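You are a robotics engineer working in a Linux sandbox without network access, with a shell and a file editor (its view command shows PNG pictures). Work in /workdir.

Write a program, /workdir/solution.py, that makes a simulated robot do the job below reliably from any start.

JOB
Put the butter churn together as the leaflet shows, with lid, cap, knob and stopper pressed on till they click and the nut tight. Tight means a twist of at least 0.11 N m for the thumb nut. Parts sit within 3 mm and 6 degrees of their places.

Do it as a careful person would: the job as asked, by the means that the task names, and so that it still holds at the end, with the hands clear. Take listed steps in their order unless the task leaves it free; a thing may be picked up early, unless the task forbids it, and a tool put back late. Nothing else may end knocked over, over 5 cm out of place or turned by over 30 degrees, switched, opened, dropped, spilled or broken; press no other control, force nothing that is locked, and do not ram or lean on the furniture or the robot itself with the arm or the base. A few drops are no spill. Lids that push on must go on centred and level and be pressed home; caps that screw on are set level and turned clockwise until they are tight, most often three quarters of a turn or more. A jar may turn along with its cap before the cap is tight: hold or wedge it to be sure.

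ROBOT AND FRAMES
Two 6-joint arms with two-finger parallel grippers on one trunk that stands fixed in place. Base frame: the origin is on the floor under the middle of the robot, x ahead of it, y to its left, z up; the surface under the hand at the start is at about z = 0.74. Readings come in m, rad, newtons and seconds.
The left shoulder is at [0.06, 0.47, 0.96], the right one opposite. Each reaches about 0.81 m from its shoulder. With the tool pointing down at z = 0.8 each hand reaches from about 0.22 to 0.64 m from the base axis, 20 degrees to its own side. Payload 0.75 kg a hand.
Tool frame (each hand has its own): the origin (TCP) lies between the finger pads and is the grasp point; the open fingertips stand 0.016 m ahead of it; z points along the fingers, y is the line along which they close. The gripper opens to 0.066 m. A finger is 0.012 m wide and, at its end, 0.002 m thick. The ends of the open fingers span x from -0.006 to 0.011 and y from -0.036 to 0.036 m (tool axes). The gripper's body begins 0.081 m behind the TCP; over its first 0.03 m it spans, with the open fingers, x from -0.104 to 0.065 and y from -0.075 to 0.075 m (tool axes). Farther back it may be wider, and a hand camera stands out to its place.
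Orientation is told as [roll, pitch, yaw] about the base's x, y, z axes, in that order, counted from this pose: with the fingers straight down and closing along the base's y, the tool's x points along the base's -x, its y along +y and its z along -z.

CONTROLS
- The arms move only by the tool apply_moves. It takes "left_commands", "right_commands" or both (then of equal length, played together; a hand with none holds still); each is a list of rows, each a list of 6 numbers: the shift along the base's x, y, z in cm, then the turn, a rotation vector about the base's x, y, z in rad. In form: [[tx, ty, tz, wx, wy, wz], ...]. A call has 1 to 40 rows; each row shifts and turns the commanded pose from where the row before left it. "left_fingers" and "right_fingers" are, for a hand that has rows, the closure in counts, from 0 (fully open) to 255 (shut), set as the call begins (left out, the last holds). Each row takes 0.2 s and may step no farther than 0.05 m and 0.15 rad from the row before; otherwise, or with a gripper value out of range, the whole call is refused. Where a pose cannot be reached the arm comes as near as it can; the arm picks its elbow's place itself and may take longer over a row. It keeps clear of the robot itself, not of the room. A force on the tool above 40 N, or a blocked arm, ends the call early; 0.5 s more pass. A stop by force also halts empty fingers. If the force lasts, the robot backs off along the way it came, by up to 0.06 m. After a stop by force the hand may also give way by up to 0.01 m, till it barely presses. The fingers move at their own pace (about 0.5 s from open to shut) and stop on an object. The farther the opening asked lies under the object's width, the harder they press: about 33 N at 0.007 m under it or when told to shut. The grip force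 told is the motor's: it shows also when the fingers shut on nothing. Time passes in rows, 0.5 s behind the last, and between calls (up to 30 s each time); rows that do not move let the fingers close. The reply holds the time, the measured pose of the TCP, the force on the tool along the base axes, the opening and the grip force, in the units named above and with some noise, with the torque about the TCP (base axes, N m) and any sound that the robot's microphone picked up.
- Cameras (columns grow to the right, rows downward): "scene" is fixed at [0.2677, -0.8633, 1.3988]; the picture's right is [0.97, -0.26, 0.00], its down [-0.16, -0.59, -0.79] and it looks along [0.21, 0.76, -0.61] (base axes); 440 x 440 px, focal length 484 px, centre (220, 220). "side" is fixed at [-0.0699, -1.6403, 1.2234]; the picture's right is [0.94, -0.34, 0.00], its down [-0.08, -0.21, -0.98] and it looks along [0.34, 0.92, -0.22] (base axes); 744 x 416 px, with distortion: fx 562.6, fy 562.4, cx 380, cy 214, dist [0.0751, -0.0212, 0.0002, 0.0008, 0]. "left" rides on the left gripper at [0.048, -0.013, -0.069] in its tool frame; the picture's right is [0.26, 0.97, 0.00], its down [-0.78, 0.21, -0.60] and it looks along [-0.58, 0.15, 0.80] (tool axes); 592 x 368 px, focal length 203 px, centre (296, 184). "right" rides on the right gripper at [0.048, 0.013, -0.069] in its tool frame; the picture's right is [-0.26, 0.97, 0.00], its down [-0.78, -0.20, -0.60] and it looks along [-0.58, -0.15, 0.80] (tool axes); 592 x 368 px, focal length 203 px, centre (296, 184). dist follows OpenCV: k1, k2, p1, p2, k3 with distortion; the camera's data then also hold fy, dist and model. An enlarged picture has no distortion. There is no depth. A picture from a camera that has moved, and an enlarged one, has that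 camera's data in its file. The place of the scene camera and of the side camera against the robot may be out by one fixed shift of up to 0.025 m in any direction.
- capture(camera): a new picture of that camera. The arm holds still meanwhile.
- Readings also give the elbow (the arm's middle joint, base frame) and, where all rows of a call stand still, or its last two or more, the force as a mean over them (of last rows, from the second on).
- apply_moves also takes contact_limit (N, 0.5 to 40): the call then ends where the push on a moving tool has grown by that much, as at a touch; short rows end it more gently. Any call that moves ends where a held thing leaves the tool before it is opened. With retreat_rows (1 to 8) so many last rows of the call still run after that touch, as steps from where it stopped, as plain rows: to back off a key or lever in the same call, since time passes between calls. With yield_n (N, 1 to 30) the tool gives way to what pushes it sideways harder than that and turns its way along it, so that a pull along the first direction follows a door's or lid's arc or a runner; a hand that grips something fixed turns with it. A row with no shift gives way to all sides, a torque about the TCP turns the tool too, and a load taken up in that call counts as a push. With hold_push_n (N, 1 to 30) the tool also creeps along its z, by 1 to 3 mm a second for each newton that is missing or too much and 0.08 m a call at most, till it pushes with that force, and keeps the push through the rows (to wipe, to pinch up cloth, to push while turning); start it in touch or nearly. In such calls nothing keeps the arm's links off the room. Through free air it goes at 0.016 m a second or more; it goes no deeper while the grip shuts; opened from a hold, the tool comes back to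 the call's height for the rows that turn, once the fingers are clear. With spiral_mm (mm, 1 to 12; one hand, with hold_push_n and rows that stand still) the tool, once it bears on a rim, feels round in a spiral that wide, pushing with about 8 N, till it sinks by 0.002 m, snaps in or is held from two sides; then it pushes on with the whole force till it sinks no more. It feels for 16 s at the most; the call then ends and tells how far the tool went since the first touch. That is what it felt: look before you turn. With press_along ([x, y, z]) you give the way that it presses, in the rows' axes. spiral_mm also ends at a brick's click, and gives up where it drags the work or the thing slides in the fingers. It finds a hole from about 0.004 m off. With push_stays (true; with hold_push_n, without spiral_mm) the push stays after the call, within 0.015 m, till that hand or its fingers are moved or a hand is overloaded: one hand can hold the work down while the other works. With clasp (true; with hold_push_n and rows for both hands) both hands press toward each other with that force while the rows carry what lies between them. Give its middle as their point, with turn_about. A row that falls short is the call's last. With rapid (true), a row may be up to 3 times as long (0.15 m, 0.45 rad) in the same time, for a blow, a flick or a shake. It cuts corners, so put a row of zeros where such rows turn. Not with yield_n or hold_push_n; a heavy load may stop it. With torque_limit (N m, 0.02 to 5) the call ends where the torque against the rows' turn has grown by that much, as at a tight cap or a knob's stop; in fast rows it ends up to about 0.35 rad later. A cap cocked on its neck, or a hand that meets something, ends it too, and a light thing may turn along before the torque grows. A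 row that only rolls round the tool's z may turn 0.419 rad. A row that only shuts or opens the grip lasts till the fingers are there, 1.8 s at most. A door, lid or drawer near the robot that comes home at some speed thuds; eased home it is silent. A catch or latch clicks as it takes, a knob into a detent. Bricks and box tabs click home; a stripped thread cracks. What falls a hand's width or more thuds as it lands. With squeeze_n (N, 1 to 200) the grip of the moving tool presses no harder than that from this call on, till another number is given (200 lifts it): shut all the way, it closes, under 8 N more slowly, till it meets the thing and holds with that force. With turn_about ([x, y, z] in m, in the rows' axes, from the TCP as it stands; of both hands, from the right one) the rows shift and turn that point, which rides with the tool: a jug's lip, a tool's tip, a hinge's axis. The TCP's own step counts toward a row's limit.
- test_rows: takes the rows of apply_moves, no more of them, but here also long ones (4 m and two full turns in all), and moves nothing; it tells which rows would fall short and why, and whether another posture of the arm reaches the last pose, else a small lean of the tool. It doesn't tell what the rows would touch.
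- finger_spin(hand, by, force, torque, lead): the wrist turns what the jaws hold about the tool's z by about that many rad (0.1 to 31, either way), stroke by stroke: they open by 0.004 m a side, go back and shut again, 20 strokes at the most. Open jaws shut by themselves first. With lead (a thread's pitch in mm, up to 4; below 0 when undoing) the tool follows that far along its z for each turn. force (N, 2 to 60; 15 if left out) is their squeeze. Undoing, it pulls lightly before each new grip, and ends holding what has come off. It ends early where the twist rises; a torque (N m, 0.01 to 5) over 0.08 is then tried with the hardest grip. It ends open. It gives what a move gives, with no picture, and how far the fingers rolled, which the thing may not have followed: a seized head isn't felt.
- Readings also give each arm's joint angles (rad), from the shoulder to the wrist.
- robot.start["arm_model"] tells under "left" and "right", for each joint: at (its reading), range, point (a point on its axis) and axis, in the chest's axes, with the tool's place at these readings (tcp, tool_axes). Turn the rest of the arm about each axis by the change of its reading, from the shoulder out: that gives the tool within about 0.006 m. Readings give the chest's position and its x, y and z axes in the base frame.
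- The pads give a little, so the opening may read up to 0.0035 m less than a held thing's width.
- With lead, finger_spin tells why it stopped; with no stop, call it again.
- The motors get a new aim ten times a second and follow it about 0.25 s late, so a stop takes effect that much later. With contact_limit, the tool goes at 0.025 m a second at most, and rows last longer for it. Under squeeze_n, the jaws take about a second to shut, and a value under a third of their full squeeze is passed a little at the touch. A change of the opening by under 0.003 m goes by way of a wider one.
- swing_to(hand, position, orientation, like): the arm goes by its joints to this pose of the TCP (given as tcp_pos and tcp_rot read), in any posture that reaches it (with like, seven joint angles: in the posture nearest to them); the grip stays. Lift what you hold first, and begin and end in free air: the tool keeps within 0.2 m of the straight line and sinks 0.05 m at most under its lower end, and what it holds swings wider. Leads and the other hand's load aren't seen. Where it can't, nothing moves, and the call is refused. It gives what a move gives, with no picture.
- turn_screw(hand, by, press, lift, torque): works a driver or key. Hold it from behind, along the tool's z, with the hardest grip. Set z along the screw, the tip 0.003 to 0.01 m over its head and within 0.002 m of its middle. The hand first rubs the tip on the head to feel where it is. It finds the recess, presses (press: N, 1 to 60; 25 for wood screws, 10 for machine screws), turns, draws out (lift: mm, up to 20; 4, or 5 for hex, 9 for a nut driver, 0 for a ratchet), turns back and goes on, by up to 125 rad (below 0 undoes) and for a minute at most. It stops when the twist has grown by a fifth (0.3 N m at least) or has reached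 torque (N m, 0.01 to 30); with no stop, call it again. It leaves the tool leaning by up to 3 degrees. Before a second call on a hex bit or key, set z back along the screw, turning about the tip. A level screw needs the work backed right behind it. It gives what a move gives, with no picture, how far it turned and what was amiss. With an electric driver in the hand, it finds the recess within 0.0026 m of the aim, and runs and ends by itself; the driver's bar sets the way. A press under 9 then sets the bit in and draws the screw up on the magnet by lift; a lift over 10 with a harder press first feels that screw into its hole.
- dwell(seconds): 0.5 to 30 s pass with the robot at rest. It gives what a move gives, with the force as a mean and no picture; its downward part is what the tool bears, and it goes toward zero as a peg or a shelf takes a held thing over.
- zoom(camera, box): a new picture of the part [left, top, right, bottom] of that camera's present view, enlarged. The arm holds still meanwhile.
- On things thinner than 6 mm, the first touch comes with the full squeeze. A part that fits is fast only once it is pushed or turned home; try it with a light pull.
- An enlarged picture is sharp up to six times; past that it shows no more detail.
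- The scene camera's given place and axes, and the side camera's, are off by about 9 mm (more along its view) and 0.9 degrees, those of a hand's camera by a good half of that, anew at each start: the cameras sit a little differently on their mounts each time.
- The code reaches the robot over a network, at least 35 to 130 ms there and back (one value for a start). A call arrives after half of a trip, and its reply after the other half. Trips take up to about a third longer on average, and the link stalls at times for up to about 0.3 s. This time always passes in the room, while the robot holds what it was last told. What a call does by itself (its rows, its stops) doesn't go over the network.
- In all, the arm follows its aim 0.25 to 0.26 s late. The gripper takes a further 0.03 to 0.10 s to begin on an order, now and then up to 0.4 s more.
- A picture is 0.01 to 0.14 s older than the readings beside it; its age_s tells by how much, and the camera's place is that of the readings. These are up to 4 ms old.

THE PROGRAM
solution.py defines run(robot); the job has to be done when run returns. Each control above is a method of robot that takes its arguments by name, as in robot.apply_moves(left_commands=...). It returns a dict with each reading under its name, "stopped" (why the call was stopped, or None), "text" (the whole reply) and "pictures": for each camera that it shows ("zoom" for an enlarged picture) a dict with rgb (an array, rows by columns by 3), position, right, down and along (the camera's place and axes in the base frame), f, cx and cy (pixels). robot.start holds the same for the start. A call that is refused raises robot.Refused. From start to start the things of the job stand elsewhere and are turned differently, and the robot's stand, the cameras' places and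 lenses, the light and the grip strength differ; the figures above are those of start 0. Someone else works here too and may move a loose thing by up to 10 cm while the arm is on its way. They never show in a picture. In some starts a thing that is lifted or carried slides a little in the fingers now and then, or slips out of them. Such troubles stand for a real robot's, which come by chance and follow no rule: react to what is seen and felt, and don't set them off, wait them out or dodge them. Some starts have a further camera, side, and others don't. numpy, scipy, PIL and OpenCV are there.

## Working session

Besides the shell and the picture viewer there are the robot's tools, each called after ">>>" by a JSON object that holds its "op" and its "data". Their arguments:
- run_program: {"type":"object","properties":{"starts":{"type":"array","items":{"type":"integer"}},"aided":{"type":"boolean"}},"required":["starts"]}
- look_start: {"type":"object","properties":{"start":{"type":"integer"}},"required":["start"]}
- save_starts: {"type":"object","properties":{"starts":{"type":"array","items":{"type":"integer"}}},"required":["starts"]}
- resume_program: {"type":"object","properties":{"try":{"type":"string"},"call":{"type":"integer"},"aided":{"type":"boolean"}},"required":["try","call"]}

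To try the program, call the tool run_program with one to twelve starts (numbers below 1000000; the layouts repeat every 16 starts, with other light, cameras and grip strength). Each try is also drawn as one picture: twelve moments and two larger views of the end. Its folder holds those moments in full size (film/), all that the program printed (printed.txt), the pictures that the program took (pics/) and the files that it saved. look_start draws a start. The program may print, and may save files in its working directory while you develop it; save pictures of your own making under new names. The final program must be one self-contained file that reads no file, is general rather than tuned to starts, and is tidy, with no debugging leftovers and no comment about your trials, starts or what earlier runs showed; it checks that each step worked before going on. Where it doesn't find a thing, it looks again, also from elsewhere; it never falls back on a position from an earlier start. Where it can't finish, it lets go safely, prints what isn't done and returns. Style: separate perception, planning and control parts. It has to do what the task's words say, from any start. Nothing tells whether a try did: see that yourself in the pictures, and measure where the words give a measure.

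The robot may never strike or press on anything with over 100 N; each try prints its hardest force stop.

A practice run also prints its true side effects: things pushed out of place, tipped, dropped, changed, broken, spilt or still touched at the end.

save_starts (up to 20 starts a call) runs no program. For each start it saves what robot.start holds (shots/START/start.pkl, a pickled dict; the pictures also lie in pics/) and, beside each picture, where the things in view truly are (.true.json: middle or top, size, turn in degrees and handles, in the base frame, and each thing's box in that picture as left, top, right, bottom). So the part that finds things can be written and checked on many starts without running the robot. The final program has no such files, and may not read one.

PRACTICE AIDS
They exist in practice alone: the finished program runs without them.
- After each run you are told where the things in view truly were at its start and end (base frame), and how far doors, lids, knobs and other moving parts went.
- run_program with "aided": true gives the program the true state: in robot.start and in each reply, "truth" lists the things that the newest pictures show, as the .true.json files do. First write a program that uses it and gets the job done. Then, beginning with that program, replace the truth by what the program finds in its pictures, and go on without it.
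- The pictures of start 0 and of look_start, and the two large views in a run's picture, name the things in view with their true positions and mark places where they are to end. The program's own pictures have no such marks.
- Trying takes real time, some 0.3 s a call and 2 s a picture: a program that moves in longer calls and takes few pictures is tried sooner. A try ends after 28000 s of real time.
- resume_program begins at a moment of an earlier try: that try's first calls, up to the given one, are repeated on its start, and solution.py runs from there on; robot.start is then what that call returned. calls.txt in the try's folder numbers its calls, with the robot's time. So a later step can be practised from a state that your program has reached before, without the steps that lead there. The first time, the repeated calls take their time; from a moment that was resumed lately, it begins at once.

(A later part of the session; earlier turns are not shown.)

```bash
cd /workdir && ls && wc -l src/*.py && cat build.sh && cat src/a_geometry.py
```

```text
an5.py
build.sh
calib.py
calib_shapes.py
dv.py
exp1.py
exp2.py
exp3.py
exp4.py
exp5.py
exp6.py
exp7.py
exp8.py
job1.py
job2.py
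job3.py
job4.py
job5.py
job6.py
job7.py
ld.py
meas.py
pics
runs
shots
solution.py
src
src_036
src_037
src_040
src_old
start0
tmp
tools.py
   182 src/a_geometry.py
   159 src/b2_parts.py
   189 src/b_shapes.py
    77 src/base0.py
   164 src/c2_search.py
   219 src/c3_eye.py
   162 src/c_fit.py
   211 src/d_plan.py
    68 src/dev.py
   194 src/e_control.py
   376 src/f_hand.py
   568 src/g_job.py
  2569 total
#!/bin/bash
# usage: build.sh [resume.pkl|-] [until]
R=None; [ -n "$1" ] && [ "$1" != "-" ] && R="'/workdir/$1'"
cat src/a_geometry.py src/b_shapes.py src/b2_parts.py src/c_fit.py src/c2_search.py src/c3_eye.py src/d_plan.py src/e_control.py src/f_hand.py src/g_job.py src/dev.py > solution.py
echo "RESUME=$R; UNTIL='$2'" >> solution.py
python3 -c "import solution"
"""Puts the butter churn together with two arms, guided by the hand cameras.

The file has five parts: geometry, models of the things, perception, planning
and control; the job at the end strings them together. Poses are 4 x 4
matrices, lengths are metres unless a name or comment says millimetres.
"""
import contextlib
import copy
import itertools
from functools import partial

import cv2
import numpy as np
from scipy import ndimage, signal
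from scipy.spatial import ConvexHull, cKDTree
from scipy.spatial.transform import Rotation

# =============================================================================
# Geometry
# =============================================================================

MM = 1e-3
DEG = np.pi / 180
X, Y, Z = np.eye(3)
TOOL_DOWN = np.diag([-1.0, 1.0, -1.0])
ALL_ROUND = np.arange(0, 360, 15) * DEG


def unit(v):
    v = np.asarray(v, float)
    return v / np.maximum(np.linalg.norm(v, axis=-1, keepdims=True), 1e-12)


def norm(v):
    return float(np.linalg.norm(v))


def turn(vector):
    return cv2.Rodrigues(np.asarray(vector, float))[0]


def turn_vector(matrix):
    return Rotation.from_matrix(matrix).as_rotvec()


def turn_onto(a, b):
    """The smallest rotation that takes direction a to direction b."""
    axis = np.cross(unit(a), unit(b))
    if norm(axis) < 1e-9 and np.dot(a, b) < 0:
        axis = np.cross(a, [0.3, 0.5, 0.8])
    return turn(unit(axis) * angle_between(a, b))


def angle_between(a, b):
    return float(np.arccos(np.clip(unit(a) @ unit(b), -1, 1)))


def wrap(angle, period=2 * np.pi):
    return (angle + period / 2) % period - period / 2


def heading(v):
    return float(np.arctan2(v[1], v[0]))


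def pose(position=(0, 0, 0), rotation=None):
    result = np.eye(4)
    result[:3, 3] = position
    if rotation is not None:
        result[:3, :3] = rotation
    return result


def spun(angle, position=(0, 0, 0)):
    return pose(position, turn(Z * angle))


def inverse(frame):
    return pose(-frame[:3, :3].T @ frame[:3, 3], frame[:3, :3].T)


def carry(frame, points):
    return np.asarray(points, float) @ frame[:3, :3].T + frame[:3, 3]


def shifted(frame, shift):
    return pose(frame[:3, 3] + shift, frame[:3, :3])


def turned_about(frame, rotation, pivot):
    return pose(pivot + rotation @ (frame[:3, 3] - pivot), rotation @ frame[:3, :3])


def between(a, b, share):
    step = turn_vector(b[:3, :3] @ a[:3, :3].T)
    return pose(a[:3, 3] + share * (b[:3, 3] - a[:3, 3]), turn(share * step) @ a[:3, :3])


def gap(a, b):
    """Distance and angle between two poses."""
    return norm(a[:3, 3] - b[:3, 3]), norm(turn_vector(a[:3, :3] @ b[:3, :3].T))


def tool_rotation(bearing, tilt=0.0, roll=0.0):
    """Fingers down, leaning out along the bearing by tilt, rolled about themselves."""
    return turn(Z * bearing) @ turn(-Y * tilt) @ TOOL_DOWN @ turn(Z * roll)


class Kinematics:
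    """One arm: waist, shoulder, elbow and a three-joint wrist, with the same signs on both sides."""

    USED = [0, 1, 3, 4, 5, 6]
    MARGINS = np.array([0.1, 0.03, 0.1, 0.1, 0.1, 0.1])
    WRIST_TO_TOOL = np.array([[0, 0, 1.0], [0, 1, 0], [-1, 0, 0]])

    def __init__(self, start, hand):
        model = start["arm_model"][hand]
        point, axis = (np.array(model[key])[self.USED] for key in ("point", "axis"))
        at = np.array(model["at"])[self.USED]
        self.shoulder = np.array(start["chest position"]) + point[1]
        self.upper = norm(point[2] - point[1])
        self.fore = norm(point[4] - point[2])
        self.hand = norm(np.array(model["tcp"]) - point[4])
        mirror = np.sign(axis[0, 2])
        self.signs = np.array([mirror, 1, 1, mirror, 1, mirror])
        self.crook = np.arccos((point[2] - point[1])[2] / self.upper) - at[1]
        self.limits = np.sort(np.array(model["range"])[self.USED] * self.signs[:, None], axis=1)

    def joints_of(self, angles):
        return np.array(angles)[self.USED] * self.signs

    def angles_of(self, q):
        return [float(a) for a in np.insert(q * self.signs, 2, 0.0)]

    def bearing(self, point):
        return heading(point - self.shoulder)

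    def reach(self, point):
        return norm((point - self.shoulder)[:2])

    def slack(self, tool):
        """How much farther the wrist could go from the shoulder."""
        return self.upper + self.fore - norm(tool[:3, 3] - tool[:3, 2] * self.hand - self.shoulder)

    def chain(self, q):
        """Axis and place of each joint, and the tool's pose."""
        waist = turn(Z * q[0])
        elbow = self.shoulder + waist @ turn(Y * (q[1] + self.crook)) @ Z * self.upper
        fore = waist @ turn(Y * (q[1] + q[2] - np.pi / 2))
        wrist = elbow + fore[:, 0] * self.fore
        rolled = fore @ turn(X * q[3])
        bent = rolled @ turn(Y * q[4])
        tool = pose(wrist + bent[:, 0] * self.hand, bent @ turn(X * q[5]) @ self.WRIST_TO_TOOL)
        axes = np.array([Z, waist[:, 1], waist[:, 1], fore[:, 0], rolled[:, 1], bent[:, 0]])
        return axes, np.array([self.shoulder, self.shoulder, elbow, wrist, wrist, wrist]), tool

    def forward(self, q):
        return self.chain(q)[2]

    def jacobian(self, q):
        axes, places, tool = self.chain(q)
        return np.hstack([np.cross(axes, tool[:3, 3] - places), axes]).T

    def solve(self, tool, slack=0.0):
        """Joint angles for a tool pose, or None where the arm keeps less than slack in hand."""
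        wrist = tool[:3, 3] - tool[:3, 2] * self.hand - self.shoulder
        span, a, b = norm(wrist), self.upper, self.fore
        if not 0.12 < span < a + b - slack - 1e-5:
            return None
        waist = heading(wrist)
        shoulder = (np.arccos(wrist[2] / span) - self.crook
                    - np.arccos((a * a + span * span - b * b) / (2 * a * span)))
        elbow = np.pi + self.crook - np.arccos((a * a + b * b - span * span) / (2 * a * b))
        m = (turn(Z * waist) @ turn(Y * (shoulder + elbow - np.pi / 2))).T @ tool[:3, :3] @ self.WRIST_TO_TOOL.T
        q = np.array([waist, shoulder, elbow, np.arctan2(m[1, 0], -m[2, 0]),
                      np.arccos(np.clip(m[0, 0], -1, 1)), np.arctan2(m[0, 1], m[0, 2])])
        if slack and (np.any(q < self.limits[:, 0] + self.MARGINS) or np.any(q > self.limits[:, 1] - self.MARGINS)
                      or q[4] < 0.2 or abs(q[3]) > 1.7):
            return None
        return q
```

```bash
cd /workdir && cat src/d_plan.py
```

```text
# =============================================================================
# Planning
# =============================================================================

def lattice(low, high, step):
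    """Points on the faces of a box given in mm."""
    axes = [np.linspace(a, b, 2 + int((b - a) / step)) for a, b in zip(low, high)]
    points = np.array(list(itertools.product(*axes)))
    return points[np.any((points == low) | (points == high), axis=1)] * MM


HAND_BODY = np.vstack([lattice((-22, -75, -111), (22, 75, -81), 24), lattice((38, -30, -105), (76, 30, -75), 24),
                       lattice((45, -30, -75), (64, 30, -56), 24), lattice((-104, -22, -140), (-20, 22, -95), 24),
                       lattice((-30, -35, -225), (30, 35, -111), 36)])


def finger_points(opening):
    rings = np.array([finger_ring(z, opening, side) for side in (-1, 1)
                      for z in (16, 10, 3, -5, -14, -24, -36, -48, -62)])
    return np.vstack([rings, (rings + np.roll(rings, 1, axis=1)) / 2]).reshape(-1, 3) * MM


class Room:
    """Where the parts are believed to be, and how much space is left round them.

    The hands keep off the robot's stand and off all that lies behind the farthest part, where the leaflet leans.
    """

    STAND_FRONT, STAND_TOP, BACK_SLOPE = 0.17, 0.85, 0.45

    def __init__(self):
        self.places, self.last_seen, self.built, self.done = {}, {}, [], []
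        self.back = 0.6

    def update(self, part, frame):
        """Notes a part's place; the parts of the churn move together."""
        if part in self.built:
            change = frame @ inverse(self.places[part])
            for other in self.built:
                self.places[other] = change @ self.places[other]
        self.places[part] = frame
        self.back = max(self.back, carry(frame, part.hull)[:, 0].max() + 0.035)

    def lose(self, part, point):
        self.places.pop(part, None)
        self.last_seen[part] = np.array(point)

    def neighbours(self, part, point, distance):
        return [other for other, frame in self.places.items()
                if other is not part and norm((frame[:3, 3] - point)[:2]) < distance + other.size / 2]

    def riders(self, part):
        return {other: np.array(place) * MM for other, place in RIDERS.get(part, {}).items() if other in self.done}

    def shape_of(self, part):
        """The part's shape with all that is fast on it, which helps to measure it."""
        return part.shape.joined([(other.shape, place) for other, place in self.riders(part).items()])

    def over_jar(self, point):
        return JAR in self.built and norm((point - self.places[JAR][:3, 3])[:2]) < 0.07

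    def top_of_churn(self):
        return max(part.highest(self.places[part]) for part in self.built)

    def clearance(self, points, without=()):
        """The least distance from the points to anything but the table."""
        least = min(np.min(np.maximum(points[:, 0] - self.STAND_FRONT, points[:, 2] - self.STAND_TOP)),
                    np.min(self.back + self.BACK_SLOPE * (points[:, 2] - TABLE) - points[:, 0]))
        for part, frame in self.places.items():
            local = (points - frame[:3, 3]) @ frame[:3, :3]
            local = local[np.abs(local - part.middle).max(axis=1) < part.size + 0.06]
            if len(local) and part not in without:
                least = min(least, part.distance(local))
        return float(least)

    def hand_clearance(self, hand, opening, without=(), floor=TABLE):
        """The space round the fingers, and that round the hand's body less what it needs beyond them."""
        body = carry(hand, HAND_BODY)
        return min(self.clearance(carry(hand, finger_points(opening)), without),
                   self.clearance(body) - 0.006, body[:, 2].min() - floor - 0.002)

    def distance(self, part, spot):
        return np.linalg.norm(carry(self.places[part], part.hull)[:, :2] - spot, axis=1).min()

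    def free_spot(self, spots, wanted):
        """The first of the spots on the table that has the wanted radius free, or else the roomiest."""
        return max(spots, key=lambda spot: min([wanted] + [self.distance(part, spot) for part in self.places]))


class Grip:
    """A way to take a part: the tool's pose in its frame, with the fingers leaning about the line they close on.

    The nut is held on the axis of the wrist, all else in the middle of the fingertips. Unless a grip is ready,
    the part has to be set down and taken anew, which the paddle on its narrow foot would hardly stand.
    """

    def __init__(self, part, hold, spin, lean, penalty):
        self.part, self.width, self.opening = part, hold.width, max(hold.width + 0.022, 0.036)
        self.ready = penalty < 0.6 and part.allows(lean, DEG)
        self.cost = penalty + 2 * abs(lean) + 0.5 * (lean != 0) + 10 * (part is PADDLE and not self.ready)
        rotation = turn(Z * spin) @ turn(Y * lean) @ TOOL_DOWN
        point = hold.point + Z * 4 * MM * abs(np.sin(lean))
        if part is JAR:
            point = turn(Z * spin) @ point
        self.pose = pose(point - rotation @ (FINGERTIP * Z if part is NUT and lean == 0 else FINGERTIP), rotation)

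    def fouls(self):
        """Whether the shut fingers would meet more of the part than the place where they hold it."""
        return self.part is not JAR and self.part.distance(carry(self.pose, finger_points(self.width + 0.002))) < 0


def all_grips(part, frame, outward):
    """The grips on a part; those on a round one start from the way it leans, or else from a way outward."""
    way = frame[:3, :3].T @ (Z if frame[2, 2] < np.cos(8 * DEG) else outward)
    for hold in part.holds:
        for spin, penalty in hold.turns or [(heading(way) + angle, 0) for angle in np.arange(0, 360, 10) * DEG]:
            for lean in np.arange(-150, 151, 5) * DEG:
                if (frame[2, :3] @ (np.cos(spin), np.sin(spin), 0)) * np.sin(lean) + frame[2, 2] * np.cos(lean) > 0.5:
                    yield Grip(part, hold, spin, lean, penalty)


def standoff(part, frame, hand, space):
    """The pose straight above the hand's at which the fingertips leave that much space over the part."""
    return shifted(hand, Z * max(0.005, part.highest(frame) + space - carry(hand, FINGERTIP)[2]))


def meshing_turns(gear_turn):
    """Turns of the wheel on the lid at which its teeth mesh, with the crank over the lid and off the filler."""
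    pitch = 2 * np.pi / WHEEL_TEETH
    tooth = wrap(gear_turn + np.pi / GEAR_TEETH, 2 * np.pi / GEAR_TEETH)
    turns = pitch / 2 - tooth * GEAR_TEETH / WHEEL_TEETH + pitch * np.arange(WHEEL_TEETH)
    return [np.pi + angle for angle in turns if 38 * DEG < abs(wrap(angle)) < 66 * DEG]


def route(body, room, start, goal, points, partner, floor, margin=0.03):
    """Joint angles along a way between two tool poses, or None if there is no clear one.

    The points that ride with the tool keep off the room, off the other hand's points and above the floor.
    """
    first, last = body.solve(start), body.solve(goal)
    partner = cKDTree(partner)

    def space(q):
        _, places, tool = body.chain(q)
        riding = carry(tool, points)
        forearm = places[2] + np.linspace(0, 1, 7)[:, None] * (places[3] - places[2])
        return min(room.clearance(riding), room.clearance(forearm) - 0.035,
                   partner.query(riding, distance_upper_bound=0.05)[0].min() - 0.01)

    def height(q):
        return carry(body.forward(q), points)[:, 2].min() - floor + margin

    def steps(a, b):
        ends = [body.forward(q) for q in (a, b)]
        distance, angle = gap(*ends)
        elbow_step = 0.04 if min(map(body.slack, ends)) < 0.045 else 0.1
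        count = int(max(distance / 0.02, angle / 0.1, np.abs(a - b).max() / 0.1, abs(a[2] - b[2]) / elbow_step)) + 1
        return [a + (b - a) * k / count for k in range(1, count + 1)]

    def raised(tool, level, reach):
        place = body.shoulder + turn(Z * body.bearing(tool[:3, 3])) @ X * min(reach, body.reach(tool[:3, 3]))
        return body.solve(pose([*place[:2], max(level, tool[2, 3])], tool[:3, :3]), 0.02)

    def length(way):
        return sum(gap(body.forward(a), body.forward(b))[0] + 0.02 for a, b in zip(way, way[1:]))

    def lack_at(q):
        """Near its ends a way may be as tight as they are."""
        at = body.forward(q)[:3, 3]
        return max(min(margin, *(left[k] - 0.003 + 0.3 * norm((at - end)[:2]) for end, left in ends)) - measure(q)
                   for k, measure in enumerate((space, height)))

    ends = [(body.forward(q)[:3, 3], (space(q), height(q))) for q in (first, last)]
    ways = [[first, last]]
    for level, reach in itertools.product(np.arange(0.80, 1.16, 0.04), (1.0, 0.56, 0.5, 0.42, 0.33, 0.25)):
        a, b = raised(start, level, reach), raised(goal, level, reach)
        ways += [[first, *vias, last] for vias in ([a], [b], [a, b]) if all(q is not None for q in vias)]
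    best, best_lack = None, 0.6 * margin
    for way in sorted(ways, key=length):
        joints, lack = [q for a, b in zip(way, way[1:]) for q in steps(a, b)], 0.0
        for q in joints:
            lack = max(lack, lack_at(q))
            if lack >= best_lack:
                break
        if lack < best_lack:
            best, best_lack = joints, lack
        if lack <= 0:
            break
    if best_lack > 0: log('route lacks', round(best_lack, 4))  #dev
    return best


def stairs(body, foot, joints):
    """The way, in flights that first lift the stretched arm and then bend it.

    Under a heavy load, the friction of shoulder and elbow working against each other would read as a collision.
    """
    way = []
    for first in range(0, len(joints), 3):
        flight = joints[first:first + 3]
        top = flight[-1]
        if foot[2] < min(1.25, top[2]) and top[1] < foot[1]:
            rotation = body.forward((foot + top) / 2)[:3, :3]
            wrist = body.chain(np.r_[(foot[0] + top[0]) / 2, top[1] - 0.005, foot[2] - 0.01, 0, 0, 0])[1][-1]
            corner = body.solve(pose(wrist + rotation[:, 2] * body.hand, rotation))
            flight = [*np.linspace(foot, corner, 5)[1:], *np.linspace(corner, top, 5)[1:]]
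        way += flight
        foot = top
    return way
```

```bash
cd /workdir && cat src/e_control.py
```

```text
# =============================================================================
# Control
# =============================================================================

class Setback(Exception):
    """A step has not worked."""


class Missing(Setback):
    """A part is not where it was."""

    def __init__(self, part):
        super().__init__(f"the {part.name} is not where it was")
        self.part = part


# A picture in which nothing shows can also end a step by way of an empty array or a singular matrix.
MISHAPS = (Setback, ValueError, LookupError, cv2.error)


class Link:
    """The robot's controls. A refusal becomes a setback, and the clicks that are heard are counted."""

    def __init__(self, robot):
        self.robot, self.start, self.clicks = robot, robot.start, 0

    def __getattr__(self, control):
        def call(**arguments):
            try:
                reply = getattr(self.robot, control)(**arguments)
            except self.robot.Refused as refusal:
                raise Setback(f"{control} was refused: {refusal}") from refusal
            self.clicks += any(sound in str(reply.get("heard")) for sound in ("snap", "click"))
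            return reply

        return call


class Arm:
    """One arm with its soft, sticking joints.

    A joint comes to rest off its command by its sag under gravity and by a dead
    band on the side it came from. Paths are commanded that much ahead, and what
    still differs is trimmed away by the readings.
    """

    STIFFNESS = np.array([43.0, 265.0, 227.0, 10.4, 37.0, 10.4])

    def __init__(self, robot, hand):
        self.robot, self.hand = robot, hand
        self.body = Kinematics(robot.start, hand)
        self.burden = (0.0, np.zeros(3))
        self.take(robot.start)
        self.start_afresh()

    def take(self, reply):
        key = self.hand + "_"
        self.q = self.body.joints_of(reply[key + "joint angles"])
        self.notice(pose(reply[key + "tcp_pos"],
                         Rotation.from_euler("xyz", reply[key + "tcp_rot"]).as_matrix() @ TOOL_DOWN))
        self.width = reply[key + "grip_width"]
        self.twisting = -float(np.dot(reply[key + "moment"], self.tool[:3, 2]))
        self.force = np.array(reply.get(key + "mean force", reply[key + "contact_force"]))  #dev
        self.reply = reply

    def notice(self, tool):
        q = self.body.solve(tool)
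        self.tool, self.q = tool, self.q if q is None else q

    def joints_for(self, tool):
        q = self.body.solve(tool)
        if q is None:
            raise Setback(f"the {self.hand} arm cannot reach that far")
        return q

    def start_afresh(self):
        """Takes the robot's command, which it does not tell, to be what holds the arm where it is."""
        self.way = np.zeros(6)
        self.shift, self.twist = np.zeros(3), np.eye(3)
        self.command = self.command_for(self.q)

    def sag_and_band(self, q):
        axes, places, tool = self.body.chain(q)
        weights = ((1.9, places[2], 2), (9.0, places[3], 3), (4.3, carry(tool, [-0.02, 0, -0.133]), 6),
                   (self.burden[0], carry(tool, self.burden[1]), 6))
        load = sum(weight * np.sum(np.cross(point - places, -Z) * axes, axis=1) * (np.arange(6) < joints)
                   for weight, point, joints in weights)
        return (-load * [0, 0.0038, 0.0017, 0.012, 0.009, 0],
                np.abs(load) * [0, 0.0017, 0.0017, 0, 0, 0] + [0.0019, 0.0085, 0, 0.0017, 0.0038, 0.002])

    def command_for(self, q, push=None):
        sag, band = self.sag_and_band(q)
        ahead = q + sag + self.way * band
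        if push is not None:
            ahead += self.body.jacobian(q).T @ push / self.STIFFNESS
        ahead[2] = max(ahead[2], self.body.crook + 0.05)
        command = self.body.forward(ahead)
        return pose(command[:3, 3] + self.shift, self.twist @ command[:3, :3])

    def play(self, commands, opening=None, **options):
        """Sends commanded poses as rows, splitting too long a step; tells whether a torque limit ended them."""
        rows = []
        for command in commands:
            shift = command[:3, 3] - self.command[:3, 3]
            twist = turn_vector(command[:3, :3] @ self.command[:3, :3].T)
            count = int(max(norm(shift) / 0.048, norm(twist) / 0.145)) + 1
            rows += [[float(v) for v in np.r_[shift * 100, twist] / count]] * count
            self.command = command
        if opening is not None:
            options[self.hand + "_fingers"] = int(np.clip(round(255 * (1 - opening / FULL_OPENING)), 0, 255))
        for first in range(0, len(rows), 40):
            self.take(self.robot.apply_moves(**{self.hand + "_commands": rows[first:first + 40]}, **options))
            if self.reply["stopped"]:
                self.start_afresh()
                self.command = self.tool.copy()
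                if "torque" not in self.reply["stopped"]:
                    raise Setback(self.reply["stopped"])
                return True
        return False

    def follow(self, joints, **options):
        commands, last = [], self.q
        for q in joints:
            moving = np.abs(q - last) > 0.0007
            self.way = np.where(moving, np.sign(q - last), self.way)
            last = np.where(moving, q, last)
            commands.append(self.command_for(q))
        return self.play(commands, **options)

    def line(self, start, goal, pace):
        distance, angle = gap(start, goal)
        count = int(max(distance / pace, angle / min(0.12, 8 * pace))) + 1
        shares = np.arange(1, count + 1) / count
        shares = np.r_[0.3 / count, shares[:-1], 1 - 0.4 / count, 1 - 0.12 / count, 1]
        return [self.joints_for(between(start, goal, share)) for share in shares]

    def move(self, *goals, pace=0.03, **options):
        joints, start = [], self.tool
        for goal in goals:
            joints += self.line(start, goal, pace)
            start = goal
        return self.follow(joints, **options)

    def learn(self, goal, gain):
        self.shift += gain * (goal[:3, 3] - self.tool[:3, 3])
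        self.twist = turn(gain * turn_vector(goal[:3, :3] @ self.tool[:3, :3].T)) @ self.twist

    def rebase(self):
        """Takes the present command to be the right one for where the arm is."""
        model = self.command_for(self.q)
        self.shift += self.command[:3, 3] - model[:3, 3]
        self.twist = self.command[:3, :3] @ model[:3, :3].T @ self.twist

    def ease_in(self, goal, onward=-Z, run_up=0.008):
        """Backs off and runs onto the goal, so that no joint has to break loose on the last millimetres."""
        q, behind = self.joints_for(goal), self.joints_for(shifted(goal, -onward * run_up))
        way = np.where(q - behind < -0.002, -1.0, 1.0)
        behind = q - way * np.maximum(np.abs(q - behind), [0.004, 0.012, 0.01, 0.006, 0.008, 0.008])
        self.way = -way
        back = self.command_for(behind)
        self.way = way
        end = self.command_for(q)
        self.play([back] * 2 + [between(back, end, share) for share in (0.35, 0.6, 0.8, 0.93, 1, 1)])
        self.learn(goal, 0.55)

    def relax(self):
        """Commands the place where the arm is, which takes the load off what it leans on."""
        self.way = np.zeros(6)
        end = self.command_for(self.q)
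        self.play([between(self.command, end, share) for share in (0.3, 0.6, 0.85, 1)])

    def press(self, force, rows=6, hold=2):
        """Bears down from where the arm is; each joint is commanded ahead by its share of the load."""
        q, push = self.q.copy(), np.r_[0, 0, -force, 0, 0, 0]
        rates = np.linalg.solve(self.body.jacobian(q), np.r_[-Z, 0, 0, 0])
        self.way = np.where(np.abs(rates) > 0.3, np.sign(rates), 0)
        end = self.command_for(q, push)
        return self.play([between(self.command, end, k / rows) for k in range(1, rows + 1)] + [end] * hold)

    def roll(self, angle, step=0.14, sink=0.0, **options):
        """Turns the wrist alone; sink is how far the tool goes along its fingers meanwhile."""
        count = int(abs(angle) / step) + 1
        self.way[5] = np.sign(angle)
        places = [self.q + np.eye(6)[5] * angle * k / count for k in range(count + 1)]
        models = [self.command_for(q) for q in places]
        shift = self.command[:3, 3] - models[0][:3, 3]
        twist = self.command[:3, :3] @ models[0][:3, :3].T
        return self.play([pose(model[:3, 3] + shift + self.tool[:3, 2] * sink * k / count, twist @ model[:3, :3])
                          for k, model in enumerate(models)][1:], **options)

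    def grip(self, opening, rows=4, **options):
        return self.play([self.command] * rows, opening, **options)
```

```bash
cd /workdir && cat src/f_hand.py
```

```text
class Hand:
    """An arm with its camera and what it holds: looking, picking up, lining up and setting down."""

    EYE_HEIGHT = 1.09

    def __init__(self, robot, name, room):
        self.name, self.room = name, room
        self.arm = Arm(robot, name)
        self.body = self.arm.body
        self.camera = HandCamera(robot, self.arm)
        self.side = np.sign(self.body.shoulder[1])
        self.part, self.held, self.grip, self.stance, self.partner = None, None, None, None, None

    @property
    def pose(self):
        return self.camera.hand

    @property
    def load(self):
        """The pose of the held part."""
        return self.pose @ self.held

    # ---- moving ----

    def joints(self, hand, slack=0.008):
        return self.body.solve(self.camera.as_read(hand), slack)

    def can_reach(self, *hands, slack=0.008):
        return all(self.joints(hand, slack) is not None for hand in hands)

    def move(self, *hands, pace=0.008):
        self.arm.move(*map(self.camera.as_read, hands), pace=pace)

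    def ease_in(self, hand, onward=-Z):
        self.arm.ease_in(self.camera.as_read(hand), onward)

    def bulk(self, opening=0.0):
        points = [HAND_BODY, finger_points(max(self.arm.width, opening))[::2]]
        return np.vstack(points + ([carry(self.held, self.part.hull)] if self.part else []))

    def travel(self, hand, opening=None, alone=True):
        """Goes to a pose by a clear way, as a rule after sending the other hand to its rest.

        The glass is carried low, all else above the small parts.
        """
        goal = self.camera.as_read(hand)
        self.arm.joints_for(goal)
        if alone:
            self.partner.park()
        joints = route(self.body, self.room, self.arm.tool, goal, self.bulk(opening or 0.0),
                       carry(self.partner.pose, self.partner.bulk()), BOARD + (0.02 if self.part is JAR else 0.055))
        if joints is None:
            raise Setback(f"the {self.name} hand has no clear way")
        if self.part is JAR:
            joints = stairs(self.body, self.arm.q, joints)
        before = joints[-2] if len(joints) > 1 else self.arm.q
        ending = [before + share * (joints[-1] - before) for share in (0.6, 0.88, 1)]
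        self.arm.follow([(2 * self.arm.q + joints[0]) / 3] + joints[:-1] + ending, opening=opening)
        self.arm.learn(goal, 0.25)

    def park(self):
        rest = pose((0.3, 0.47 * self.side, 1.04), tool_rotation(0))
        if gap(rest, self.pose)[0] > 0.03:
            self.travel(rest, None if self.part else FULL_OPENING, alone=False)

    def back_off(self, shift):
        """Goes straight by a shift, or as much of it as the arm allows."""
        for share in (1.0, 0.6, 0.3):
            if self.can_reach(shifted(self.pose, shift * share), slack=0.002):
                return self.move(shifted(self.pose, shift * share))

    def lift(self, rise):
        """Goes straight up; over the churn, at least till what it holds is clear of that."""
        if self.part and self.room.over_jar(self.load[:3, 3]):
            rise = max(rise, self.room.top_of_churn() + 0.012 - self.part.lowest(self.load))
        if rise > 0:
            self.back_off(Z * rise)

    def steer(self, goal, tolerance, onward=-Z, tries=5):
        """Eases onto the pose that goal measures anew each time, till the fingertips are within tolerance (mm)."""
        for attempt in range(tries + 1):
            hand = goal()
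            miss = np.abs(carry(inverse(hand) @ self.pose, FINGERTIP) - FINGERTIP) / MM / tolerance
            log('  miss', (carry(inverse(hand) @ self.pose, FINGERTIP) - FINGERTIP) / MM, round(gap(hand, self.pose)[1] / DEG, 1))  #dev
            if miss.max() < 1 + 0.15 * attempt and gap(hand, self.pose)[1] < (1.2 + 0.3 * attempt) * DEG:
                return
            if attempt < tries:
                self.ease_in(hand, onward)
        if miss.max() > 2.5:
            raise Setback(f"the {self.name} hand does not come to its place")

    def best_of(self, hands, opening, lift=0.03, without=(), roll=0.0):
        """The number of the pose that suits the arm best, near a roll of the wrist, and leaves the hand room."""
        costs = []
        for hand in hands:
            q = self.joints(hand, 0.015)
            space = -1 if q is None else self.room.hand_clearance(hand, opening, without, TABLE + 0.005)
            costs.append(0.3 * abs(q[5] - roll) + abs(q[3]) + 0.5 * abs(q[4] - 1.4) + 200 * max(0.0, 0.008 - space)
                         if space > 0 and self.can_reach(shifted(hand, Z * lift)) else np.inf)
        if min(costs) == np.inf:
            raise Setback(f"the {self.name} hand has no room there")
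        return int(np.argmin(costs))

    # ---- looking ----

    def calibrate(self):
        sights = []
        for opening in (0.016, 0.04, FULL_OPENING):
            self.arm.grip(opening)
            sights = self.camera.finger_views() + sights
        return self.camera.calibrate(sights)

    def look_at(self, point, roll=0.0):
        """Goes to where the camera sees a point from high up, above the fingers; tells whether there is such a place."""
        for tilt in sorted(np.arange(-20, 56, 5) * DEG, key=abs):
            rotation = tool_rotation(self.body.bearing(point), tilt, roll)
            ray = rotation @ unit([-0.3, 0, 1])
            eye = point + ray * (self.EYE_HEIGHT - point[2]) / min(ray[2], -0.2)
            there = pose(eye - rotation @ self.camera.mount[:3, 3], rotation)
            if self.can_reach(there, slack=0.03) and there[0, 3] > 0.18:
                self.travel(there, None if self.part else FULL_OPENING)
                return True
        return False

    def screens(self, part, point, hand=None, distance=0.06):
        """What may hide a part at a point: the parts near it and the one in the hand."""
        screens = [(other.shape, self.room.places[other]) for other in self.room.neighbours(part, point, distance)
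                   if other not in self.room.riders(part)]
        if self.part and self.part is not part:
            screens.append((self.part.shape, (self.pose if hand is None else hand) @ self.held))
        return screens

    def doubt_from(self, hand, part, point):
        """How uncertain a point of a part would be, measured with the hand in a pose."""
        frame = self.room.places[part]
        if not self.can_reach(hand, slack=0.02):
            return np.inf
        return self.camera.foresee(self.room.shape_of(part), frame, hand, self.screens(part, frame[:3, 3], hand), point)

    def viewpoint(self, hand, *sights):
        """A pose beside or above the given one from which the sights, each a part and a point of it, show well."""
        shifts = [way * offset + Z * rise for offset in (0.0, 0.03, 0.06, 0.1) for rise in (0.0, 0.04)
                  for way in circle(10 if offset else 1)]
        shifts = [shift for shift in shifts
                  if not shift.any() or self.room.clearance(carry(shifted(hand, shift), self.bulk())) > 0.012]
        return shifted(hand, min(shifts, key=lambda shift: 0.004 * norm(shift) + sum(
            self.doubt_from(shifted(hand, shift), part, point) for part, point in sights)))

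    def measure(self, part, guesses, radius, depth=3 * MM, freedom=(10 * MM, 0.08, 0.2)):
        """Fits a part that is within the radius of one of the guesses."""
        depths = np.linspace(-depth, depth, 1 + 2 * int(np.ceil(depth / (6 * MM))))
        fit = self.camera.locate(self.room.shape_of(part), guesses, radius, freedom, depths,
                                 self.screens(part, guesses[0][:3, 3]))
        if not part.period:
            fit.frame[:3, :3] = turn_onto(guesses[0][:3, 2], fit.frame[:3, 2]) @ guesses[0][:3, :3]
        return fit

    def identify(self, part, frame, radius):
        """Fits a loose part within the radius of a frame, however it stands or lies."""
        def measure(poses, radius=0.02, depth=0.0):
            return discounted(part, self.measure(part, poses, radius, depth, (20 * MM, 0.2, 0.3)))

        fit = measure(spun_poses(part, frame), radius, 12 * MM)
        if part.period:
            centre, radius = (fit.frame, 0.006) if fit.merit > FOUND else (frame, radius)
            fit = max(fit, measure(spun_poses(part, centre, np.pi), radius), key=lambda fit: fit.merit)
        return any_stance(part, fit, frame, measure)

    def accept(self, part, fit, least=FOUND):
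        """Takes a fit for the part's place, and an upright part as a plumb line."""
        log('sight', part.name, f'{fit.score:.2f} {fit.colour:.2f} n{fit.count}', fmt(fit.frame), f'v{DEV["n"]}')  #dev
        if fit.merit < least:
            raise Missing(part)
        if fit.score > 0.5 and angle_between(fit.frame[:3, 2], Z) < 7 * DEG:
            self.camera.level(fit, 1.0 if part.size > 0.05 else 0.5)
        self.room.update(part, fit.frame)
        return fit.frame

    def sight(self, part, radius):
        """Measures a part that is within the radius of where the room has it."""
        frame, roughly = self.room.places[part], radius > 0.01
        return self.accept(part, self.measure(part, spun_poses(part, frame) if roughly else [frame], radius,
                                              12 * MM if roughly else 3 * MM))

    def track(self, part):
        """Follows a part that has hardly moved, even where little of it shows."""
        frame = self.room.places[part]
        fit = self.camera.track(self.room.shape_of(part), frame, self.screens(part, frame[:3, 3]))
        log('track', part.name, f'{fit.score:.2f} {fit.colour:.2f} n{fit.count}', fmt(fit.frame), f'v{DEV["n"]}')  #dev
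        if fit.score < 0.4 or fit.count < 25:
            raise Setback(f"the {part.name} has shifted")
        self.room.update(part, fit.frame)
        return fit.frame

    # ---- picking up ----

    def grips(self, part, frame):
        """The ways in which the arm can take a part, as (cost, grip), cheapest first."""
        found = []
        for grip in all_grips(part, frame, frame[:3, 3] - self.body.shoulder):
            hand = frame @ grip.pose
            q = self.joints(hand) if self.body.slack(hand) > 0 else None
            if q is not None:
                found.append((grip.cost + 0.5 * angle_between(hand[:3, 2], -Z) + 0.12 * abs(q[5]) + 0.3 * abs(q[3])
                              + 3 * abs(hand[2, 1]) + 35 * max(0.0, 0.045 - self.body.slack(hand)), grip))
        return sorted(found, key=lambda option: option[0])

    def best_grip(self, part, ground=None):
        """The cheapest grip with room for the hand, and its cost. With the ground given, board edges count too."""
        frame, best = self.room.places[part], (np.inf, None)
        floor, without = part.lowest(frame), [part] + [JAR] * bool(self.room.over_jar(frame[:3, 3]) and part is PADDLE)
        for cost, grip in self.grips(part, frame):
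            if cost > best[0]:
                break
            hand = frame @ grip.pose
            way_in = [hand, standoff(part, frame, hand, 0.0), standoff(part, frame, hand, 0.02)]
            if not self.can_reach(*way_in) or grip.fouls():
                continue
            space = min(self.room.hand_clearance(place, grip.opening, without, floor) for place in way_in)
            tips = carry(hand, [FINGERTIP + (x, side * (grip.width + share * (grip.opening - grip.width)) / 2, 0)
                                for x in (-0.006, 0.006) for side in (-1, 1) for share in (0.4, 0.8, 1.3)])
            over = tips[:, 2].min() - floor
            cost += 60 * max(0.0, 0.016 - space) + 300 * max(0.0, 0.001 - over)
            if ground and over < BOARD - TABLE + 0.002:
                round_it = carry(frame, part.middle) + circle(16) * (part.size / 2 + 0.004)
                cost += 6 * ground.share("green", tips) * (ground.share("green", round_it) < 0.6)
            if space > 0.003 and cost < best[0]:
                best = (cost, grip)
        return best

    def look_over(self, part):
        """Goes above a part and measures it, its neighbours and the ground round it; gives the best grip."""
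        places, frame, grip = self.room.places, self.room.places[part], self.best_grip(part)[1]
        aboves = [standoff(part, frame, frame @ grip.pose, space) for space in (0.06, 0.04, 0.02)] if grip else []
        above = next((hand for hand in aboves if self.can_reach(hand, slack=0.015)
                      and self.camera.takes_in(carry(frame, part.corners), hand)), None)
        if above is not None:
            self.travel(above, FULL_OPENING)
        elif not self.look_at(carry(frame, part.middle)):
            raise Setback(f"the {part.name} is out of reach")
        self.accept(part, self.identify(part, frame, 0.04))
        for other in self.room.neighbours(part, places[part][:3, 3], 0.11):
            if other not in self.room.built:
                fit = self.measure(other, spun_poses(other, places[other]), 0.035, 6 * MM)
                if fit.merit > SURE:
                    self.room.update(other, fit.frame)
        foot = np.r_[places[part][:2, 3], part.lowest(places[part]) + 0.004]
        view = self.camera.view([foot], 0.05, [(part.shape, places[part])])
        return self.best_grip(part, Survey(view, foot, 0.06))[1]

    def pick(self, part):
        places, grip = self.room.places, self.look_over(part)
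        if grip is None:
            raise Setback(f"the {self.name} hand cannot take the {part.name}")

        def near():
            return standoff(part, places[part], places[part] @ grip.pose, 0.01)

        self.travel(near(), grip.opening)
        self.sight(part, 0.012)
        self.move(near(), shifted(places[part] @ grip.pose, Z * 0.002))
        self.steer(lambda: self.sight(part, 0.005) @ grip.pose, np.array([1.0, 1.5, 1.3]) * (3 if part is JAR else 1))
        self.stance = places[part][:3, :3]
        self.part, self.held, self.grip = part, inverse(self.pose) @ places.pop(part), grip
        self.arm.grip(grip.width + 0.008, 2)
        self.arm.grip(0.0, 5)
        log('  gripped', self.arm.width, self.arm.reply[self.name + '_grip_force'], fmt(self.held), self.arm.q)  #dev
        self.lift(0.025)
        self.check_load()

    # ---- holding ----

    def holds(self):
        return self.part is not None and self.arm.width > 0.35 * self.grip.width

    def lean(self):
        """The angle of the fingers to the held part's axis, about the line they close on."""
        return float(np.arctan2(self.held[0, 2], -self.held[2, 2]))

    def check_load(self):
        """Measures how the part sits in the fingers; gives how far its foot has moved in them."""
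        part, before = self.part, self.held
        if not self.holds():
            raise Setback(f"the {part.name} is not in the hand")
        fit = self.measure(part, [self.load], 0.006, freedom=(5 * MM, 0.1, 0.1))
        if fit.merit < 0.45:
            swung = [turned_about(self.load, turn(self.pose[:3, 1] * angle * DEG), carry(self.pose, FINGERTIP))
                     for angle in (0, -8, 8, -16, 16, -26, 26, -38, 38)]
            fit = max(fit, self.measure(part, swung, 0.015, 10 * MM), key=lambda f: f.merit)
        log('  load', f'{fit.score:.2f} {fit.colour:.2f}', fmt(inverse(fit.hand) @ fit.frame), self.arm.width, f'v{DEV["n"]}')  #dev
        if fit.merit < 0.25:
            raise Setback(f"the {part.name} cannot be made out in the hand")
        self.held = inverse(fit.hand) @ fit.frame
        return gap(before, self.held)[0]

    # ---- setting down ----

    def hand_for(self, frame):
        """The hand's pose that puts the held part in a frame; a round part keeps its present turn."""
        if not self.part.period:
            frame = pose(frame[:3, 3], turn_onto(self.load[:3, 2], frame[:3, 2]) @ self.load[:3, :3])
        return frame @ inverse(self.held)

    def placing(self, frames, lift=0.03, without=()):
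        """Of the frames the part may be put in, the one that suits the arm best as it stands."""
        return frames[self.best_of([frame @ inverse(self.held) for frame in frames], self.grip.width + 0.012,
                                   lift, without, self.arm.q[5])]

    def line_up(self, aim, tolerance=0.8):
        """Brings the held part to the frame that aim measures, and makes sure that it has not slid meanwhile."""
        for _ in range(3):
            self.steer(lambda: self.hand_for(aim()), np.array([tolerance, tolerance, 2.0]))
            if self.check_load() < tolerance * MM:
                break
        self.arm.rebase()

    def lower(self, frame, step=0.008):
        """Takes the held part straight down to a frame; gives the height at which something holds it up."""
        while True:
            height = self.load[2, 3] - frame[2, 3]
            down = min(height + 0.002, step)
            self.move(self.hand_for(shifted(frame, Z * (height - down))), pace=0.002)
            left = self.load[2, 3] - frame[2, 3]
            log('  lower', round(down * 1e3, 1), (self.load[:3, 3] - frame[:3, 3]) * 1e3, self.arm.force)  #dev
            if left < 0.0003 or height - left < 0.25 * down:
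                return left

    def press_home(self, clicks, forces):
        """Bears down, and harder and harder till more than so many clicks have been heard."""
        for force in forces:
            self.arm.press(force)
            log('  press', force, self.arm.force, self.pose[:3, 3] * 1e3)  #dev
            if self.arm.robot.clicks > clicks:
                break
        self.arm.relax()

    def let_go(self, space=0.02):
        part, frame = self.part, self.load
        self.arm.relax()
        self.room.places[part], self.part = self.load, None
        self.arm.grip(self.grip.width + 0.010)
        self.back_off(standoff(part, frame, self.pose, space)[:3, 3] - self.pose[:3, 3])

    def resting_pose(self, spot):
        """How the held part can rest on a spot of the table: upright, or tipped a little where the hand needs that,
        or else as it lay, if possible with its top toward the arm."""
        part, axis = self.part, self.held[1, :3] * -np.sign(self.lean())
        toward = self.body.bearing(np.r_[spot, 0]) + np.pi - heading(self.stance[:, 2])
        choices = [(turn(axis * tip * DEG), ALL_ROUND) for tip in (0, 6, 12, 18) if part is not PADDLE]
        choices += [(self.stance, toward + np.arange(-30, 31, 10) * DEG), (self.stance, ALL_ROUND)]
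        for rotation, turns in choices:
            frame = pose(-rotation @ part.middle * (1, 1, 0) - Z * part.lowest(pose(rotation=rotation)), rotation)
            with contextlib.suppress(Setback):
                return self.placing([spun(angle, (*spot, TABLE)) @ frame for angle in turns])
        raise Setback(f"the {part.name} cannot be set down")

    def set_down(self, spot):
        frame = self.resting_pose(spot)
        self.travel(shifted(frame, Z * 0.025) @ inverse(self.held))
        self.check_load()
        self.arm.rebase()
        self.move(self.hand_for(shifted(frame, Z * 0.008)), pace=0.004)
        self.lower(shifted(frame, -Z * 0.016), 0.005)
        self.let_go()

    def regain(self):
        """After a setback: notes what has been lost, lets go of anything fixed and draws back."""
        self.arm.relax()
        if self.part and not self.holds():
            self.room.lose(self.part, self.load[:3, 3])
            self.part = None
        if self.part is None and self.arm.width < 0.036:
            self.arm.grip(self.arm.width + 0.012)
        self.lift(0.05 * (self.pose[2, 3] < 1.0))
```

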